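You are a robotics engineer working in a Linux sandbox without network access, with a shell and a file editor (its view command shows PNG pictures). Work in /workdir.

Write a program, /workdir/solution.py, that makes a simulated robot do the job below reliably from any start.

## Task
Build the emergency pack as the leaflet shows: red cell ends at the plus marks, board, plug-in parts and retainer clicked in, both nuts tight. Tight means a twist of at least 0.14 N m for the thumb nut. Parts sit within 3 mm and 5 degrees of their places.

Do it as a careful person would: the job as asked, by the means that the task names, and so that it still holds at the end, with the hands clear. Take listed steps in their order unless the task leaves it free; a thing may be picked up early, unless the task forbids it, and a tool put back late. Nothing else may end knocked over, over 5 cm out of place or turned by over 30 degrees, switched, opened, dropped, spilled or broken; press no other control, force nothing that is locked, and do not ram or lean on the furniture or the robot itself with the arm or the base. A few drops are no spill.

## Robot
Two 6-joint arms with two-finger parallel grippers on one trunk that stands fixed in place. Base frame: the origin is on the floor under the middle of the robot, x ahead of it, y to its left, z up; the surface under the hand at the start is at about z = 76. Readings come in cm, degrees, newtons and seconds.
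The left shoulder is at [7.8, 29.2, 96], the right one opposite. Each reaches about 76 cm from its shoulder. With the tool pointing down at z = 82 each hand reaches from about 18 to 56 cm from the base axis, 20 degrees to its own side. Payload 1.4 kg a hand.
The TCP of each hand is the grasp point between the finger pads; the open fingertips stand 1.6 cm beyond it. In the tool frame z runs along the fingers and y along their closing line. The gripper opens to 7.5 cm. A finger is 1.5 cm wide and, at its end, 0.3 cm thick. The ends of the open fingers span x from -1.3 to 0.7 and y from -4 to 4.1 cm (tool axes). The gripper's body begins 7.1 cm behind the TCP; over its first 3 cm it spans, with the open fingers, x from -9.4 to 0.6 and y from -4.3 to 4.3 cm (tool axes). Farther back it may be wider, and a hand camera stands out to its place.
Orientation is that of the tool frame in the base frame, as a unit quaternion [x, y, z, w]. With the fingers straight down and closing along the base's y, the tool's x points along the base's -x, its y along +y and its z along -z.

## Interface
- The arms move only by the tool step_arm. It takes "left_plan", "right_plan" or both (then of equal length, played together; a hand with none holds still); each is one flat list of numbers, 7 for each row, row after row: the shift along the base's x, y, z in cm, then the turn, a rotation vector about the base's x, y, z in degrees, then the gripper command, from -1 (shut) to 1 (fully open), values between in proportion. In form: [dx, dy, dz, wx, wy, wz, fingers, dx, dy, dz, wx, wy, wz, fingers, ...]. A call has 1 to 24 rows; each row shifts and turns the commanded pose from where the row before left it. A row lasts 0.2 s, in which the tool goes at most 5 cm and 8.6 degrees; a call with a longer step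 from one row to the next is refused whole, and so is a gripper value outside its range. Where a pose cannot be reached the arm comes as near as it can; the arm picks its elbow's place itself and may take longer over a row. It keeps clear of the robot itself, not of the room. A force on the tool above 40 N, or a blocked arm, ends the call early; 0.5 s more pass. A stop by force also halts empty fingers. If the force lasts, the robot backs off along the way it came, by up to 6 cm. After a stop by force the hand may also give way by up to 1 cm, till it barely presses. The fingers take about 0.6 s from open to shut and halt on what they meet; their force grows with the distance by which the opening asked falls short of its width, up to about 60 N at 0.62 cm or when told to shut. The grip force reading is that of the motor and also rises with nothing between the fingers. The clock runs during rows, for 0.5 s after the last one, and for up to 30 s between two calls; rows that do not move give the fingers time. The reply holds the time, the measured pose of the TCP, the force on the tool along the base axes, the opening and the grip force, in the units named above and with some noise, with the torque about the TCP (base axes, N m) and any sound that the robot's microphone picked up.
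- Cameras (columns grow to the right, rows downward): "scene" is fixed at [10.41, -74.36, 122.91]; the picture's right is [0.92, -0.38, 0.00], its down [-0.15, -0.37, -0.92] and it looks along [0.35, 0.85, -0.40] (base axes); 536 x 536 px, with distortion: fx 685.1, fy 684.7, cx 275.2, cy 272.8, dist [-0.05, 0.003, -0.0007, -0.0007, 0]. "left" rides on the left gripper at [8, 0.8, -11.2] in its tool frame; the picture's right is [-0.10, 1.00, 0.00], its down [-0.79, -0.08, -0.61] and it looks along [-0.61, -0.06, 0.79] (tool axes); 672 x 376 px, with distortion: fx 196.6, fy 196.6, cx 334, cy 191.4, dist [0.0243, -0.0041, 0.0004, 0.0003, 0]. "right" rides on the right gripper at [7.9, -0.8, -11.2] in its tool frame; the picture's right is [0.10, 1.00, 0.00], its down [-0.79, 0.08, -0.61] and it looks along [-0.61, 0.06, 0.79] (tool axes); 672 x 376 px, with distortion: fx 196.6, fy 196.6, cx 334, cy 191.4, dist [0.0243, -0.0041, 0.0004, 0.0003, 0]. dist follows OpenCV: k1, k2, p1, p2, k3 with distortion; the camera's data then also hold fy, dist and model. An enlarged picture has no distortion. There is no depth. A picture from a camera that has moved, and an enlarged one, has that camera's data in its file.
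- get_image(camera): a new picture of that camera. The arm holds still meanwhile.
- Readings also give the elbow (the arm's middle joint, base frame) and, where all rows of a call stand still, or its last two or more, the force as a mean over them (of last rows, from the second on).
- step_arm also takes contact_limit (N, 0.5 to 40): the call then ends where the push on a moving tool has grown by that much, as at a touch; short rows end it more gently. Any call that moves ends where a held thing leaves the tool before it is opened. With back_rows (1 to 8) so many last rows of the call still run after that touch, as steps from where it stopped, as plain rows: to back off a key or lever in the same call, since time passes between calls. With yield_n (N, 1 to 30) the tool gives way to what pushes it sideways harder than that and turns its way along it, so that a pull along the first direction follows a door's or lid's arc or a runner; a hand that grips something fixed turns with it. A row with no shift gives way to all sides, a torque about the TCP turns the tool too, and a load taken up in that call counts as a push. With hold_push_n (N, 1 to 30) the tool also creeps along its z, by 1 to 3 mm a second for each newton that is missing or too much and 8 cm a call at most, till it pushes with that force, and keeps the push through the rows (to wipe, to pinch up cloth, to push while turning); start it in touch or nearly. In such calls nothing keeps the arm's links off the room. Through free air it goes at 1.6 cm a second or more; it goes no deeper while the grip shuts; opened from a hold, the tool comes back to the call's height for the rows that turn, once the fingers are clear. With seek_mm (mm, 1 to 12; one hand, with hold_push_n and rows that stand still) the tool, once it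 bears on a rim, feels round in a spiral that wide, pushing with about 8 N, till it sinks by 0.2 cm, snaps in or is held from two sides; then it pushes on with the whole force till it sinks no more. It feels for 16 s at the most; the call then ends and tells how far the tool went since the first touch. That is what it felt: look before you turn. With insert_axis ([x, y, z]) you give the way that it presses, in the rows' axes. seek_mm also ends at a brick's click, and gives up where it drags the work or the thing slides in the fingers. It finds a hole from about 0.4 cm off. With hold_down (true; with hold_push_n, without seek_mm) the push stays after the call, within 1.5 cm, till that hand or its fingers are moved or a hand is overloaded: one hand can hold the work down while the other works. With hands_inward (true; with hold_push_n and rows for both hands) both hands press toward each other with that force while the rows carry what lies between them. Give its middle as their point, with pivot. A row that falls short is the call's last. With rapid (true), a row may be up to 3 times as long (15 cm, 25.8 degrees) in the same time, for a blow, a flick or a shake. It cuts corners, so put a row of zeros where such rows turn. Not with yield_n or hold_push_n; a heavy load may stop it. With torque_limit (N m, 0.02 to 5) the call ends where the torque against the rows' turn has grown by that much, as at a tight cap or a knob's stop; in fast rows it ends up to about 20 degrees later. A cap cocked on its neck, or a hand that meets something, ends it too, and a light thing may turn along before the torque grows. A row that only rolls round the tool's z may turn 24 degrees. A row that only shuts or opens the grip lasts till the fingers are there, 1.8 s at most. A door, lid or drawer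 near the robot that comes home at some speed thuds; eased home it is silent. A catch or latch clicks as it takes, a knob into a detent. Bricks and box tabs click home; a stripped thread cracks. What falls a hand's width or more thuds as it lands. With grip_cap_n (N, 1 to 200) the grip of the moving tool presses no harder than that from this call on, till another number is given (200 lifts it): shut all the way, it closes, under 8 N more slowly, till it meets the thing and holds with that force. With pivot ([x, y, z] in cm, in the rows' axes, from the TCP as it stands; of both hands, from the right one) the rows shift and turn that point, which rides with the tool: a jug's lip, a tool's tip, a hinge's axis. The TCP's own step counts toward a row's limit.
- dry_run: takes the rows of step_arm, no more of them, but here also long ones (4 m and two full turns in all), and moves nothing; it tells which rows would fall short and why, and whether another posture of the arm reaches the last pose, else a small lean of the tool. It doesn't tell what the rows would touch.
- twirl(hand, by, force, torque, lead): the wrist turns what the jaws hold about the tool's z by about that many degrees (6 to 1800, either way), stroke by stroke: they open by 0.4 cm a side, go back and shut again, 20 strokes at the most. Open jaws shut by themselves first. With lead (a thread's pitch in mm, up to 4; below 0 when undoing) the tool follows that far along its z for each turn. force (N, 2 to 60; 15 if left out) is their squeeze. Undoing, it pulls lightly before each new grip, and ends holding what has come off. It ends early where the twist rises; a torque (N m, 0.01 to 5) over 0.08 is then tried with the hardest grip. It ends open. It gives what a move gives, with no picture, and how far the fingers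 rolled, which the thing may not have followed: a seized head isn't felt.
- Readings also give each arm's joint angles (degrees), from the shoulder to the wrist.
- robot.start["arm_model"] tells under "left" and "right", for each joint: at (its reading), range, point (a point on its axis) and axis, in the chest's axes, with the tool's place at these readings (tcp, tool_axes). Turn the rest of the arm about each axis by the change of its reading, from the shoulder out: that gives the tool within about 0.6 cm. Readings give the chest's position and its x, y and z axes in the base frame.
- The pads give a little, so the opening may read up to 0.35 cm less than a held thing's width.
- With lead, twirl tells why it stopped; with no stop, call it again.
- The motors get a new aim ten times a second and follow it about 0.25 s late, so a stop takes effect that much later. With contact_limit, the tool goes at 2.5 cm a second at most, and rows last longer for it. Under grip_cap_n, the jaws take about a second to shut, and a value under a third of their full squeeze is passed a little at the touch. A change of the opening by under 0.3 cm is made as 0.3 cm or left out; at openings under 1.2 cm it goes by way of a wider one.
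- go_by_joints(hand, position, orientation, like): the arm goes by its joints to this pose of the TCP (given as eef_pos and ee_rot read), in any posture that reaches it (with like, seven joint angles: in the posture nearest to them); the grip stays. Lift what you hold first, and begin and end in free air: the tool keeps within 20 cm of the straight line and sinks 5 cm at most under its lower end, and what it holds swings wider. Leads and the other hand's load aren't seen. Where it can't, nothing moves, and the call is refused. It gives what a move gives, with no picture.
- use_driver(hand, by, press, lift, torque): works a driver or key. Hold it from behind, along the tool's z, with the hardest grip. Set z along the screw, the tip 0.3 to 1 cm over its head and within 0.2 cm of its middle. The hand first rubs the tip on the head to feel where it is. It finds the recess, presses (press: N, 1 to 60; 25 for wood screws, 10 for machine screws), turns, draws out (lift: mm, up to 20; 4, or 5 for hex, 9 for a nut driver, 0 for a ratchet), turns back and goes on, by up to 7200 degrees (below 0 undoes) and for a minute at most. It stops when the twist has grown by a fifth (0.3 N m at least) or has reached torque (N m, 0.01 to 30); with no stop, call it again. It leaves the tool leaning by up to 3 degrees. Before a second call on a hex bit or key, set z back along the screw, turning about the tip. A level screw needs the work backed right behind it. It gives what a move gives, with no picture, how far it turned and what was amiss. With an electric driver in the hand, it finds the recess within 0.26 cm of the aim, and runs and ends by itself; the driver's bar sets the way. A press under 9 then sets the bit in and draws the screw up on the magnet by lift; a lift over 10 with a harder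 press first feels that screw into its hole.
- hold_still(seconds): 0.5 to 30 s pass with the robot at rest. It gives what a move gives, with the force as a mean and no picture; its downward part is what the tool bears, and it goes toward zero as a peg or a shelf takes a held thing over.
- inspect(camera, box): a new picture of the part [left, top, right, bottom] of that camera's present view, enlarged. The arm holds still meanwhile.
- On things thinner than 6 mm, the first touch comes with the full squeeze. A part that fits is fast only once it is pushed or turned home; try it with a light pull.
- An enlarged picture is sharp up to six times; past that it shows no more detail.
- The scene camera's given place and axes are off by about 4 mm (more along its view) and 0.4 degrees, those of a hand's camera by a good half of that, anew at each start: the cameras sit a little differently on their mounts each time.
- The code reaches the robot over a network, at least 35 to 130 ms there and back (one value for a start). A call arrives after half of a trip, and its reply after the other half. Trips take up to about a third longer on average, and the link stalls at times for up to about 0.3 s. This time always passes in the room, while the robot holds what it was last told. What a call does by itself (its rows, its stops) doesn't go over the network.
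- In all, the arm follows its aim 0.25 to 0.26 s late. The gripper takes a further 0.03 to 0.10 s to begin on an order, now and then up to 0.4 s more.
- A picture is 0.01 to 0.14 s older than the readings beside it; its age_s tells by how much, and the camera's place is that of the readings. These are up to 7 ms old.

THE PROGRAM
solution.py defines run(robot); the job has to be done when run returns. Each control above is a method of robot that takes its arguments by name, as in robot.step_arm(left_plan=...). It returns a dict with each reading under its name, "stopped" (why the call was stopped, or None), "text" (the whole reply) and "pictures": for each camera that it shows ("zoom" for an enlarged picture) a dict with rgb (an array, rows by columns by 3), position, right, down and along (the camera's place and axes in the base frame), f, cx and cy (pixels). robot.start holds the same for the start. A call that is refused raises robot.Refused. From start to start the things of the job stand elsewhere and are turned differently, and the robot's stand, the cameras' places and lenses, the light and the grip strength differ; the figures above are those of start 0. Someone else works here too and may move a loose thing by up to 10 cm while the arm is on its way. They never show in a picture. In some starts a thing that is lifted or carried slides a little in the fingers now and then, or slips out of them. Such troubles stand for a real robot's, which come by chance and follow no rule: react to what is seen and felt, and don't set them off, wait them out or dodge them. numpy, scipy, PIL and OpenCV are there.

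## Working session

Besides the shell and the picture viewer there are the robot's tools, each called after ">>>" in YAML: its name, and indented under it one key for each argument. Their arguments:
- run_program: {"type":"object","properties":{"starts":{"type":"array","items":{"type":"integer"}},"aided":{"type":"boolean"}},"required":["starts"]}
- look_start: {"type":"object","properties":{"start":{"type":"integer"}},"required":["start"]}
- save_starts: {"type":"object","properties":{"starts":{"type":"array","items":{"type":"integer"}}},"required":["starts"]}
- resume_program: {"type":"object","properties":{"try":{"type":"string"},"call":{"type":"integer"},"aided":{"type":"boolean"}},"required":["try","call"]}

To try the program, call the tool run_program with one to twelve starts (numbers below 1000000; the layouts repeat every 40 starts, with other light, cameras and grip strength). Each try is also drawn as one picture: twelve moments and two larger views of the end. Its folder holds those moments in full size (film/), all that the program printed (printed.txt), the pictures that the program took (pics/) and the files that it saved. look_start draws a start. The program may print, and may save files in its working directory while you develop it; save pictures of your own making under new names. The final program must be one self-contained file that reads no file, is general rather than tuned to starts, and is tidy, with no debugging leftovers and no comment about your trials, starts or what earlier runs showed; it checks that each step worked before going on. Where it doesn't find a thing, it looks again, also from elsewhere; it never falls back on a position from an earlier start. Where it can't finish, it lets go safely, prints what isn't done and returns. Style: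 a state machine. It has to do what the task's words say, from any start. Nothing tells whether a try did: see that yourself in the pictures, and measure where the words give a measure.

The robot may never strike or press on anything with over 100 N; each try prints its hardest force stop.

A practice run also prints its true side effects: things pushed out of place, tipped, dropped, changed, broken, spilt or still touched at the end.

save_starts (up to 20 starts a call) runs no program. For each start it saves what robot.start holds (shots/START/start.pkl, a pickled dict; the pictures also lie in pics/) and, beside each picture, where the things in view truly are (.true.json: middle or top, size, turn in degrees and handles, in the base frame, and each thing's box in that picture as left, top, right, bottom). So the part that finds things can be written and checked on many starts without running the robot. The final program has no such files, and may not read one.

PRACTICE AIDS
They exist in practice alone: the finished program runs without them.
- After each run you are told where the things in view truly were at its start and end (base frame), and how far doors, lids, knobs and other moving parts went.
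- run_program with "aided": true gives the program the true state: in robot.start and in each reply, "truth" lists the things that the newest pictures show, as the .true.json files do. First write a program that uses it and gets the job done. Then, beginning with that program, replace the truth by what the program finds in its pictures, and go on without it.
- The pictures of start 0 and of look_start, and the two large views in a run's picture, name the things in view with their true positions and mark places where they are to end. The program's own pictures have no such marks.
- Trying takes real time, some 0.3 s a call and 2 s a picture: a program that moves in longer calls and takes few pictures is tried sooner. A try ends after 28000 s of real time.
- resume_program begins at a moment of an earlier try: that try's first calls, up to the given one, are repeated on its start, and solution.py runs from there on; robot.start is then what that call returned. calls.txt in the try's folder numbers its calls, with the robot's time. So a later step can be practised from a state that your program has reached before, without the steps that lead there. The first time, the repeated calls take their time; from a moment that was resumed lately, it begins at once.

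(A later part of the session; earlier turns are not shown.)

```bash
cd /workdir && wc -l src/*.py && ls && cat cfg.txt && cat src/a_geometry.py src/b_shapes.py
```

```text
   164 src/a_geometry.py
   143 src/b_shapes.py
   129 src/c_models.py
   267 src/d_vision.py
   187 src/e_arm.py
   171 src/f_parts.py
   188 src/g_planning.py
   104 src/h_calibration.py
   258 src/i_colours.py
   130 src/j_bench.py
   180 src/k_robot.py
   113 src/l_handling.py
    63 src/m_job.py
  2097 total
__pycache__
build.py
cfg.txt
dev.py
devlib.py
ed.py
ex2.py
exh.py
exlib.py
h_e1.py
h_e2.py
h_truth.py
hooks.py
metro.py
mont.py
off.py
pics
py
runs
shots
sol.py
solution.py
src
start0
summ.py
tmp
{'hook':'/workdir/h_e1.py','resume':'/workdir/runs/020_start0/st/0914_DONE.pkl','parts':['cell 1','cell 2','cell 3','retainer','cover','nut 1']}
import enum
import itertools
import math

import cv2
import numpy as np
from scipy.spatial import cKDTree
from scipy.spatial.transform import Rotation

# ---------------------------------------------------------------- geometry
# Lengths are in cm and angles in degrees. A pose is a 4 x 4 matrix.

TABLE_Z = 76.0
X, Y, Z = np.eye(3)


def unit(v):
    v = np.asarray(v, float)
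    return v / max(np.linalg.norm(v), 1e-12)


def grid(*axes):
    return np.stack(np.meshgrid(*axes, indexing="ij"), -1).reshape(-1, len(axes)).astype(float)


def rot(vector):
    """Rotation matrix of a rotation vector."""
    return cv2.Rodrigues(np.radians(np.asarray(vector, float)))[0]


def rotvec(matrix):
    return np.degrees(Rotation.from_matrix(matrix[:3, :3]).as_rotvec())


def rx(a):
    c, s = math.cos(math.radians(a)), math.sin(math.radians(a))
    return np.array([[1, 0, 0], [0, c, -s], [0, s, c]])


def ry(a):
    c, s = math.cos(math.radians(a)), math.sin(math.radians(a))
    return np.array([[c, 0, s], [0, 1, 0], [-s, 0, c]])


def rz(a):
    c, s = math.cos(math.radians(a)), math.sin(math.radians(a))
    return np.array([[c, -s, 0], [s, c, 0], [0, 0, 1]])


def pose(position=(0, 0, 0), rotation=None):
    T = np.eye(4)
    T[:3, 3] = position
    if rotation is not None:
        T[:3, :3] = rotation
    return T


def inv(T):
    return pose(-T[:3, :3].T @ T[:3, 3], T[:3, :3].T)


def apply(T, points):
    return np.asarray(points, float) @ T[:3, :3].T + T[:3, 3]


def shifted(T, by):
    return pose(T[:3, 3] + by, T[:3, :3])


def gap(A, B):
    """Shift and turn, in the outer axes, that take pose A to pose B."""
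    return B[:3, 3] - A[:3, 3], rotvec(B[:3, :3] @ A[:3, :3].T)


def wrap(angle):
    return (angle + 180.0) % 360.0 - 180.0


def heading(v):
    return math.degrees(math.atan2(v[1], v[0]))


def angle_between(a, b):
    return math.degrees(math.acos(np.clip(unit(a) @ unit(b), -1, 1)))


def tool_down(yaw=0.0, lean=0.0):
    """Tool axes with the camera behind the heading `yaw`; `lean` swings the fingers ahead."""
    return rz(yaw) @ ry(180.0 - lean)


# -------------------------------------------------------------- kinematics

SIDE = {"left": -1.0, "right": 1.0}
JOINT_LOW = np.array([-148.0, -88.0, 20.0, -88.0, 2.0, -118.0])
JOINT_HIGH = np.array([173.0, 118.0, 175.0, 88.0, 178.0, 118.0])
SHOULDER_OUT, UPPER_ARM, WRIST_LINK = 2.0, 26.4, 7.4
FOREARM = np.array([-6.0, 0.0, 24.5])
WRIST_TO_TCP = np.array([4.45, 0.0, 16.6])


def arm_base(side):
    return np.array([6.0, -30.0 * SIDE[side], 96.0])


def arm_frames(side, q):
    """Places and axes of the six joints, and the pose of the tool."""
    s = SIDE[side]
    R1 = rz(s * q[0])
    R2, R3, R4 = (R1 @ ry(sum(q[1:k])) for k in (2, 3, 4))
    R5 = R4 @ rx(s * (q[4] - 90.0))
    R6 = R5 @ rz(s * q[5])
    p1 = arm_base(side)
    p2 = p1 + R1[:, 0] * SHOULDER_OUT
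    p3 = p2 + R2[:, 2] * UPPER_ARM
    p4 = p3 + R3 @ FOREARM
    p5 = p4 + R4[:, 2] * WRIST_LINK
    points = np.array([p1, p2, p3, p4, p5, p5])
    axes = np.array([s * Z, R1[:, 1], R1[:, 1], R1[:, 1], s * R4[:, 0], s * R5[:, 2]])
    return points, axes, pose(p5 + R6 @ WRIST_TO_TCP, R6)


def forward(side, q):
    return arm_frames(side, q)[2]


def inverse(side, T):
    """Joint angles (elbow up) for one tool pose or an array of them; NaN beyond the arm's length."""
    s, R = SIDE[side], T[..., :3, :3]
    wrist = T[..., :3, 3] - R @ WRIST_TO_TCP - arm_base(side)
    radius, azimuth = np.hypot(wrist[..., 0], wrist[..., 1]), np.arctan2(wrist[..., 1], wrist[..., 0])
    c, n = np.cos(azimuth)[..., None], np.sin(azimuth)[..., None]
    ahead, aside = c * R[..., 0, :] + n * R[..., 1, :], c * R[..., 1, :] - n * R[..., 0, :]
    swing = -np.arcsin(np.clip(aside[..., 2], -1, 1))
    pitch = np.arctan2(ahead[..., 2], R[..., 2, 2]) % (2 * math.pi)
    roll = np.arctan2(aside[..., 0], aside[..., 1])
    out = radius - SHOULDER_OUT - WRIST_LINK * np.sin(pitch)
    up = wrist[..., 2] - WRIST_LINK * np.cos(pitch)
    fore = np.linalg.norm(FOREARM)
    cosine = (out * out + up * up - UPPER_ARM ** 2 - fore ** 2) / (2 * UPPER_ARM * fore)
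    bend = np.arccos(np.where(np.abs(cosine) <= 1, cosine, np.nan))
    q2 = np.arctan2(out, up) - np.arctan2(fore * np.sin(bend), UPPER_ARM + fore * np.cos(bend))
    q3 = bend - math.atan2(FOREARM[0], FOREARM[2])
    return np.degrees(np.stack([s * azimuth, q2, q3, pitch - q2 - q3, math.pi / 2 + s * swing, s * roll], -1))


def joint_room(side, T):
    """Degrees left to the nearest joint limit at a tool pose; negative where out of reach."""
    q = inverse(side, T)
    return np.nan_to_num(np.minimum(q - JOINT_LOW, JOINT_HIGH - q).min(-1), nan=-99.0)


def gravity_torques(side, q):
    """Rough torques (N m) that the arm's own weight puts on its joints."""
    p, axes, T = arm_frames(side, q)
    centres = np.array([(p[1] + p[2]) / 2, (p[2] + p[3]) / 2, (p[3] + p[4]) / 2, apply(T, [-3, 0, -11])])
    weights = np.array([9.8, 7.8, 3.9, 6.9]) * (np.array([1, 2, 3, 5]) >= np.arange(6)[:, None])
    lever = (weights[:, :, None] * (centres - p[:, None])).sum(1) / 100
    return lever[:, 0] * axes[:, 1] - lever[:, 1] * axes[:, 0]


def camera_mount(side):
    """The drawn pose of a hand's camera (x right, y down, z ahead) in its tool frame."""
    return pose([7.95, -0.77 * SIDE[side], -11.22], rz(-5.6 * SIDE[side]) @ ry(-37.7) @ rz(90))


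# ------------------------------------------------------------------ shapes

def rectangle(x0, x1, y0, y1, z):
    return np.array([[x0, y0, z], [x1, y0, z], [x1, y1, z], [x0, y1, z]], float)


def circle(x, y, radius, z, count=20):
    a = np.arange(count) * 2 * math.pi / count
    return np.column_stack([x + radius * np.cos(a), y + radius * np.sin(a), np.full(count, z)])


class Shape:
    """A thing as convex solids, which hide what lies behind them, and the edges a camera sees."""

    def __init__(self):
        self.edges = []      # start, end, the normals of both faces, and whether it is rounded
        self.solids = []     # corners and bounding planes
        self.round_from = math.inf       # above this height a spin about z makes no difference to it
        self._arrays = None

    def prism(self, bottom, top, rounded=False, edges=True, foot=True, head=True):
        bottom, top = np.asarray(bottom, float), np.asarray(top, float)
        corners = np.vstack([bottom, top])
        middle = corners.mean(0)

        def plane(a, b, c):
            n = unit(np.cross(b - a, c - a))
            n = n if n @ (a - middle) > 0 else -n
            return np.append(n, n @ a)

        count = len(bottom)
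        low, high = plane(*bottom[:3]), plane(*top[:3])
        sides = [plane(bottom[i], bottom[(i + 1) % count], top[i]) for i in range(count)]
        self.solids.append((corners, np.array([low, high] + sides)))
        for i in range(count if edges else 0):
            j = (i + 1) % count
            self.edges.append((bottom[i], top[i], sides[i][:3], sides[i - 1][:3], rounded))
            if foot:
                self.edges.append((bottom[i], bottom[j], sides[i][:3], low[:3], False))
            if head:
                self.edges.append((top[i], top[j], sides[i][:3], high[:3], False))
        return self

    def box(self, x0, x1, y0, y1, z0, z1, **options):
        return self.prism(rectangle(x0, x1, y0, y1, z0), rectangle(x0, x1, y0, y1, z1), **options)

    def block(self, x, y, half_x, half_y, z0, z1, **options):
        return self.box(x - half_x, x + half_x, y - half_y, y + half_y, z0, z1, **options)

    def cylinder(self, x, y, radius, z0, z1, **options):
        return self.prism(circle(x, y, radius, z0), circle(x, y, radius, z1), True, **options)

    def outline(self, corners, normal=Z):
        """A mark drawn on a face."""
        corners = np.asarray(corners, float)
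        for a, b in zip(corners, np.roll(corners, -1, 0)):
            self.edges.append((a, b, normal, normal, False))
        return self

    def frame(self, x, y, half_x, half_y, wall, z0, z1, floor, bevel=0.1, drop=0.15):
        """Four walls round an opening whose mouth has these half sizes and narrows by a bevel."""
        def ring(grow, z):
            return rectangle(x - half_x - grow, x + half_x + grow, y - half_y - grow, y + half_y + grow, z)

        foot, rim, mouth = ring(wall, z0), ring(wall, z1), ring(0, z1)
        throat, base = ring(-bevel, z1 - drop), ring(-bevel, floor)
        outward = np.array([-Y, X, Y, -X])
        for i, n in enumerate(outward):
            j, slope = (i + 1) % 4, unit(bevel * Z - drop * n)
            self.edges += [(foot[i], foot[j], n, n, False), (rim[i], rim[j], n, Z, False),
                           (foot[i], rim[i], n, outward[i - 1], False),
                           (mouth[i], mouth[j], slope, Z, False), (throat[i], throat[j], slope, -n, False),
                           (base[i], base[j], -n, -n, False)]
            section = [[foot[k], rim[k], mouth[k], throat[k], [*base[k][:2], z0]] for k in (i, j)]
            along = unit(rim[j] - rim[i])
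            section = [p + np.outer((rim[k] - p) @ along, along) for k, p in zip((i, j), np.array(section))]
            self.prism(*section, edges=False)
        return self

    def add(self, other, T=np.eye(4), edges=True):
        R, t = T[:3, :3], T[:3, 3]
        if edges:
            self.edges += [(R @ a + t, R @ b + t, R @ m, R @ n, r) for a, b, m, n, r in other.edges]
        for corners, planes in other.solids:
            normals = planes[:, :3] @ R.T
            self.solids.append((apply(T, corners), np.column_stack([normals, planes[:, 3] + normals @ t])))
        self._arrays = None
        return self

    def arrays(self):
        if self._arrays is None:
            columns = [np.array(column) for column in zip(*self.edges)]
            planes = np.vstack([p for _, p in self.solids]).astype(np.float32)
            firsts = np.cumsum([0] + [len(p) for _, p in self.solids[:-1]])
            self._arrays = columns, planes, firsts
        return self._arrays

    def corners(self):
        return np.vstack([c for c, _ in self.solids])

    def hides(self, points, eye, margin=-0.015):
        """Which points are out of sight from `eye`; `margin` swells the solids."""
        _, planes, firsts = self.arrays()
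        height = points.astype(np.float32) @ planes[:, :3].T - (planes[:, 3] + np.float32(margin))
        rate = (eye - points).astype(np.float32) @ planes[:, :3].T
        rate[np.abs(rate) < 1e-6] = 1e-6
        cross = -height / rate
        enter = np.maximum.reduceat(np.where(rate < 0, cross, 0), firsts, axis=1)
        leave = np.minimum.reduceat(np.where(rate > 0, cross, 1), firsts, axis=1)
        return (enter < leave).any(1)

    def depth_inside(self, points):
        """How deep each point lies in the shape; outside it, minus about its distance."""
        _, planes, firsts = self.arrays()
        height = points @ planes[:, :3].T - planes[:, 3]
        return -np.maximum.reduceat(height, firsts, axis=1).min(1)

    def samples(self, eye, spacing):
        """Edge numbers and fractions of the points along the edges in sight from `eye`."""
        (a, b, m, n, rounded), _, _ = self.arrays()
        toward = eye - (a + b) / 2
        front_m, front_n = (m * toward).sum(1) > 0, (n * toward).sum(1) > 0
        usable = np.where(rounded, front_m != front_n, front_m | front_n)
        wanted = np.linalg.norm(b - a, axis=1) / spacing
        counts = np.diff(np.round(np.cumsum(wanted * usable)), prepend=0).astype(int)
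        index = np.repeat(np.arange(len(a)), counts)
        fraction = (np.arange(len(index)) - np.repeat(np.cumsum(counts) - counts, counts) + 0.5) / counts[index]
        return index, fraction

    def points(self, index, fraction):
        """Those points, and the directions of their edges."""
        a, b = (column[index] for column in self.arrays()[0][:2])
        along = b - a
        return a + along * fraction[:, None], along / np.linalg.norm(along, axis=1)[:, None]

    def ranks(self, index, eye):
        """How much contrast to expect of these edges: outlines, then painted marks, then creases."""
        a, _, m, n, _ = (column[index] for column in self.arrays()[0])
        outline = ((m * (eye - a)).sum(1) > 0) != ((n * (eye - a)).sum(1) > 0)
        bend = 1 - (m * n).sum(1)
        return np.where(outline, 2.0, np.where(bend < 1e-6, 1.0, bend))
```

```bash
cd /workdir && cat src/c_models.py src/e_arm.py
```

```text
# ------------------------------------------------------------------ models
# The case's origin is the middle of its underside; its +x end takes the board.

POST_X, STUD_TOP, POST_TOP = 12.7, 4.95, 3.6
CELL_BAY_X, CELL_PITCH, CELL_RADIUS = -7.5, 2.8, 0.725
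BOARD_X, BOARD_Z = 4.4, 0.6
CELL_XS = [CELL_BAY_X + k * CELL_PITCH for k in (-1, 0, 1)]

# Plug-in parts: place along the board, half sizes of the plug.
PLUGS = {"selector": (-3.6, 0.4, 0.5), "fuse": (-5.8, 0.3, 1.15), "mains": (6.0, 0.35, 0.95),
         "lamp": (4.0, 0.35, 0.7), "button": (2.0, 0.3, 0.3)}


def add_clips(shape, x, floor, saddle):
    for y in (-1.75, 1.75):
        shape.block(x, y, 0.75, 0.254, floor, saddle)
        section = [(0.75, floor), (1.06, floor), (1.06, saddle + 0.9), (0.907, saddle + 0.9), (0.75, saddle + 0.68)]
        for k in (-1, 1):
            shape.prism(*[[[x + k * u, v, z] for u, z in section] for v in (y - 0.254, y + 0.254)])


def add_plug(shape, x, half_x, half_y, length):
    tip = rectangle(x - half_x + 0.08, x + half_x - 0.08, 0.08 - half_y, half_y - 0.08, 0)
    shape.prism(tip, rectangle(x - half_x, x + half_x, -half_y, half_y, 0.12))
    return shape.block(x, 0, half_x, half_y, 0.12, length, foot=False)


def case_shape():
    shape = Shape().frame(0, 0, 13.79, 2.69, 0.21, 0, 1.3, 0.2, 0.095, 0.11)
    shape.box(-14, 14, -2.9, 2.9, 0, 0.2, edges=False)
    for k in (-1, 1):
        x = k * POST_X
        shape.cylinder(x, 0, 0.55, 0.2, POST_TOP).cylinder(x, 0, 0.25, POST_TOP, STUD_TOP - 0.15, head=False)
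        shape.prism(circle(x, 0, 0.25, STUD_TOP - 0.15), circle(x, 0, 0.15, STUD_TOP), True, foot=False)
        section = [(7.04, 0.2), (7.35, 0.2), (7.35, 1.19), (7.2, 1.19), (7.04, 0.99)]
        shape.prism(*[[[BOARD_X + k * u, y, z] for u, z in section] for y in (-2.6, 2.6)])
        shape.box(BOARD_X - 7.04, BOARD_X + 7.04, *sorted((k * 1.9, k * 2.6)), 0.2, BOARD_Z)
        shape.frame(CELL_BAY_X + k * CELL_PITCH / 2, 0, 0.31, 0.71, 0.116, 0.2, 0.8, 0.2, 0.095, 0.11)
    for x in CELL_XS:
        add_clips(shape, x, 0.2, 0.4)
        arm = np.array([[0.14, 0.14, 0], [0.59, 0.14, 0], [0.59, -0.14, 0]])
        shape.outline(np.vstack([arm @ rz(90 * k) for k in range(4)]) + [x, 0.82, 0.2])
    return shape


def board_shape():
    shape = Shape().block(0, 0, 7, 2.5, 0, 0.2).block(-0.8, 0, 1.09, 1.09, 0.2, 2.08)
    shape.block(-0.8, 0, 0.6, 1.11, 0.2, 2.1)
    for x, half_x, half_y in PLUGS.values():
        shape.frame(x, 0, half_x + 0.12, half_y + 0.12, 0.11, 0.2, 1.0, 0.2)
        shape.outline(rectangle(x - 0.86, x + 0.86, -half_y - 0.72, half_y + 0.72, 0.2))
    for x, y in ((-3.8, 1.8), (2.0, 1.8), (2.0, -1.8)):
        shape.cylinder(x, y, 0.4, 0.2, 0.88)
    return shape


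def plug_shape(name):
    _, half_x, half_y = PLUGS[name]
    shape = add_plug(Shape(), 0, half_x, half_y, 0.7)
    if name != "button":
        return shape.block(0, 0, half_x + 0.2, half_y + 0.2, 0.7, 2.0)
    shape.cylinder(0, 0, 0.55, 0.7, 3.25).round_from = 0.69
    return shape.prism(circle(0, 0, 0.55, 3.25), circle(0, 0, 0.4, 3.4), True, foot=False)


def retainer_shape():
    shape = Shape().block(0, 0, 3.6, 0.9, 1.68, 1.95).block(0, 0, 1.8, 0.52, 1.95, 2.9)
    for k in (-1, 1):
        add_plug(shape, k * CELL_PITCH / 2, 0.2, 0.6, 1.68)
    return shape


def cover_shape():
    shape = Shape().block(0, 0, 14, 2.9, 0, 2.6)
    for x, radius in ((-POST_X, 0.32), (POST_X, 0.32), (6.4, 0.67)):
        shape.outline(circle(x, 0, radius, 2.6))
    return shape.outline(rectangle(-10.5, 4.45, 0.67, 2.3, 2.6))


def nut_shape():
    shape = Shape().cylinder(0, 0, 0.7, 0, 0.36, edges=False).cylinder(0, 0, 1.08, 0.36, 1.3)
    shape.round_from = 0.0
    return shape.outline(circle(0, 0, 0.26, 1.3, 12))


def cell_shape():
    """A cell lies along its y, with the red end at +y."""
    along_z = Shape().cylinder(0, 0, CELL_RADIUS, -2.5, 1.27).cylinder(0, 0, CELL_RADIUS, 1.27, 2.48)
    return Shape().add(along_z, pose(rotation=rx(-90)))


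def rest_shape():
    shape = Shape().block(0, 0, 6.5, 3.2, 0, 0.4)
    for x in (-4, 0, 4):
        add_clips(shape, x, 0.4, 0.8)
    return shape


def block_shape():
    shape = Shape().block(0, 0, 10, 7, 0, 0.6)
    for x, name in zip(range(-8, 9, 4), ("fuse", "selector", "button", "lamp", "mains")):
        shape.frame(x, 3.5, PLUGS[name][1] + 0.05, PLUGS[name][2] + 0.05, 0.25, 0.6, 1.2, 0.6, 0.01, 0.1)
    for k in (-1, 1):
        shape.frame(k * CELL_PITCH / 2, -3.5, 0.25, 0.65, 0.25, 0.6, 1.2, 0.6, 0.01, 0.1)
    return shape


# Sections of a finger in the tool frame: z, back x, front x, inner and outer y beyond half the opening.
FINGER = np.array([[1.6, -0.45, 0.62, 0.0, 0.28], [0.3, -1.62, 0.62, 0.0, 0.52],
                   [-1.16, -3.0, 0.63, 0.1, 0.76], [-4.5, -6.3, 0.63, 0.16, 2.16]])


def fingers_shape(opening):
    shape = Shape()
    for k in (-1, 1):
        sections = [rectangle(back, front, *sorted((k * (opening / 2 + inner), k * (opening / 2 + outer))), z)
                    for z, back, front, inner, outer in FINGER]
        for i in range(3):
            shape.prism(sections[i], sections[i + 1], foot=i == 0, head=False)
    shape.edges = [edge[:4] + (True,) for edge in shape.edges]
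    return shape


GRIPPER_BODY = Shape().box(-9.4, 0.6, -4.3, 4.3, -14, -7.1).box(-7.5, 0.6, -5.9, 5.9, -7.1, -4.5)
SHAPES = {"case": case_shape(), "board": board_shape(), "retainer": retainer_shape(), "cover": cover_shape(),
          "nut": nut_shape(), "cell": cell_shape(), "rest": rest_shape(), "block": block_shape(),
          **{name: plug_shape(name) for name in PLUGS}}


# -------------------------------------------------------------------- arms

class Trouble(Exception):
    """A step did not work out."""


PLAY = np.array([0.1, 0.0, 0.0, 0.0, 0.08, 0.0])
FULL_OPENING = 7.5


class Kinematics:
    """What lies between an arm's readings and its true pose."""

    # Six each: the joints' offsets, their sag under load, the camera's seat, and the arm's (shift, tilt, reach).
    USUAL = np.array([0, 0, 0, 0, 0, 0, 0, 0.03, 0.08, 0.7, 0.3, 0, 0, 0, 0, 0, 0, 0, 0, 0, 0, 0, -0.4, 0.3])
    SPREAD = np.array([1, 1.5, 1.5, 2.5, 2.5, 4, 1e-3, 0.06, 0.12, 0.35, 0.7, 1e-3,
                       0.02, 0.04, 0.08, 0.2, 0.2, 0.2, 0.5, 0.4, 0.3, 0.4, 0.6, 0.25])

    def __init__(self, side):
        self.side, self.seat, self.errors = side, camera_mount(side), self.USUAL.copy()

    @property
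    def mount(self):
        return nudge(self.seat, self.errors[12:18])

    def outward(self, q):
        return rz(SIDE[self.side] * q[0])[:, 0]

    def base(self, q):
        """How the whole arm is displaced in a posture."""
        at = pose(arm_base(self.side))
        return nudge(at, np.append(self.errors[18:23], 0)) @ shifted(inv(at), self.errors[23] * self.outward(q))

    def drift(self, q, play):
        return self.errors[:6] + self.errors[6:12] * gravity_torques(self.side, q) - play

    def tool(self, q, play):
        return self.base(q) @ forward(self.side, q + self.drift(q, play))

    def reading(self, T, play):
        """The joint readings at which the tool truly has pose T."""
        q = inverse(self.side, shifted(T, 0.1 * (arm_base(self.side) - T[:3, 3])))
        for _ in range(3):
            q = inverse(self.side, inv(self.base(q)) @ T) - self.drift(q, play)
        return q


class Arm:
    """One arm with its hand and camera. Poses given to it and by it are true ones."""

    def __init__(self, robot, side):
        self.robot, self.side = robot, side
        self.kinematics = Kinematics(side)
        self.q, self.play = None, np.zeros(6)
        self.note(robot.start)
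        self.grip = self.opening
        self.load = None         # the thing in the hand
        self.table_colour = None
        self.clicks = 0          # how many it has heard
        lens = robot.start["pictures"][side]
        self.focus, self.image_centre = float(lens["f"]), np.array([lens["cx"], lens["cy"]], float)
        self.image_size = np.array(lens["rgb"].shape[1::-1], float)

    def note(self, reply):
        self.read = pose(reply[self.side + "_eef_pos"], Rotation.from_quat(reply[self.side + "_ee_rot"]).as_matrix())
        q, coarse = inverse(self.side, self.read), np.delete(reply[self.side + "_joint angles"], 2)
        q = q if np.abs(q - coarse).max() < 1 else coarse
        if self.q is not None:
            self.play = np.clip(self.play + q - self.q, -PLAY, PLAY)
        self.q = q
        self.opening = reply[self.side + "_opening"]
        self.force = np.array(reply.get(self.side + "_mean force", reply[self.side + "_force"]))
        return reply

    @property
    def pose(self):
        return self.kinematics.tool(self.q, self.play)

    @property
    def camera(self):
        return self.pose @ self.kinematics.mount

    @property
    def command(self):
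        return float(np.clip(2 * self.grip / FULL_OPENING - 1, -1, 1))

    def reading_for(self, T):
        q = self.kinematics.reading(T, self.play)
        if np.isnan(q).any():
            raise Trouble("a pose lies out of reach")
        change = q - self.q
        return q + np.where(np.abs(change) > 0.3 * PLAY, np.sign(change) * PLAY - self.play, 0)

    def rows(self, rows, **options):
        """Play rows of shift and turn with the present grip, till they end or are stopped."""
        for first in range(0, len(rows), 24):
            plan = [float(v) for row in rows[first:first + 24] for v in (*row, self.command)]
            reply = self.note(self.robot.step_arm(**{self.side + "_plan": plan}, **options))
            self.clicks += any(sound in reply["text"] for sound in ("heard: snap", "heard: click"))
            if reply["stopped"]:
                raise Trouble(f"the {self.side} arm was {reply['stopped']}")

    def way(self, angles, step=4.0, turn=8.0):
        """The poses, at most `step` and `turn` apart, on the way through these joint readings."""
        poses, q = [self.read], self.q
        for goal in angles:
            probes = [forward(self.side, q + (goal - q) * f) for f in np.linspace(0, 1, 9)]
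            lengths = np.linalg.norm([gap(a, b) for a, b in zip(probes, probes[1:])], axis=2)
            count = max(1, math.ceil(8 * (lengths / [step, turn]).max()))
            poses += [forward(self.side, q + (goal - q) * k / count) for k in range(1, count + 1)]
            q = goal
        return poses

    def can_follow(self, poses):
        """Whether the robot expects to get through these poses."""
        poses = [poses[k] for k in np.linspace(0, len(poses) - 1, min(len(poses), 25)).round().astype(int)]
        plan = [float(v) for a, b in zip(poses, poses[1:]) for v in (*np.concatenate(gap(a, b)), self.command)]
        try:
            reply = self.robot.dry_run(**{self.side + "_plan": plan})
        except self.robot.Refused:
            return False
        return not any("fall short" in key for key in reply)

    def follow(self, poses, **options):
        self.rows([np.concatenate(gap(a, b)) for a, b in zip(poses, poses[1:])], **options)

    def line(self, T, step=1.5, turn=6.0, **options):
        """Go straight to a pose."""
        shift, twist = gap(self.read, forward(self.side, self.reading_for(T)))
        count = max(1, math.ceil(np.linalg.norm(shift) / step), math.ceil(np.linalg.norm(twist) / turn))
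        self.rows([np.append(shift, twist) / count] * count, **options)

    def shift(self, by):
        self.rows([np.append(by, np.zeros(3))])

    def settle(self, T, within=0.05, tries=5):
        """Go straight to a pose and take up what the soft joints leave over."""
        for _ in range(tries):
            shift, twist = gap(self.pose, T)
            if np.linalg.norm(shift) > 0.4 or np.linalg.norm(twist) > 8 * within:
                self.line(T)
            elif np.linalg.norm(shift * [1, 1, 0.3]) > within:
                self.shift(0.6 * shift)

    def descend(self, T, step=0.25, force=4.0):
        """Go down to a pose step by step; tells whether something stopped the hand with this force."""
        free, lag, push = self.force[2], 0.0, 0.0
        while self.pose[2, 3] > T[2, 3] + 0.06 and not (lag > 0.2 and push > force or lag > 4):
            left = T[:3, 3] - self.pose[:3, 3]
            move = np.append(0.5 * left[:2] * (push < 3), max(left[2], -step))
            self.shift(move)
            lag += self.pose[2, 3] - T[2, 3] + left[2] - move[2]
            push = self.force[2] - free
        stopped = lag > 0.2 and push > force or lag > 4
        give = max(lag, 0.2) / max(push, 4)
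        for _ in range(4):
            if self.force[2] - free > 3 and lag > 0.15:
                self.shift(Z * give * (self.force[2] - free - 1))
        return stopped

    def fingers(self, opening, **options):
        self.grip = opening
        self.rows([np.zeros(6)], **options)

    def rest(self, seconds=0.5):
        return self.note(self.robot.hold_still(seconds=seconds))

    def picture(self, box):
        """An enlarged picture of a part of the hand camera's view."""
        reply = self.robot.inspect(camera=self.side, box=[int(round(v)) for v in box])
        view = View(reply["pictures"]["zoom"], self.camera)
        view.posture, view.table, view.own_screens = (self.side, self.q, self.play), self.table_colour, 2
        tool = inv(self.kinematics.mount)
        view.screens = [(fingers_shape(self.opening), tool, 0.08), (GRIPPER_BODY, tool, 0.2)]
        return view

    def look(self, points, margin=0.5, most=6.0):
        """A picture, enlarged as far as it still shows these points."""
        seen = apply(inv(self.camera), np.reshape(points, (-1, 3)))
        depth = np.maximum(seen[:, 2:], 3.0)
        pixels, pad = seen[:, :2] / depth * self.focus + self.image_centre, margin / depth * self.focus
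        low, high = np.clip([(pixels - pad).min(0), (pixels + pad).max(0)], 0, self.image_size)
        size = self.image_size * np.clip(((high - low) / self.image_size).max(), 1 / most, 1)
        corner = np.clip((low + high - size) / 2, 0, self.image_size - size)
        return self.picture([*corner, *(corner + size)])
```

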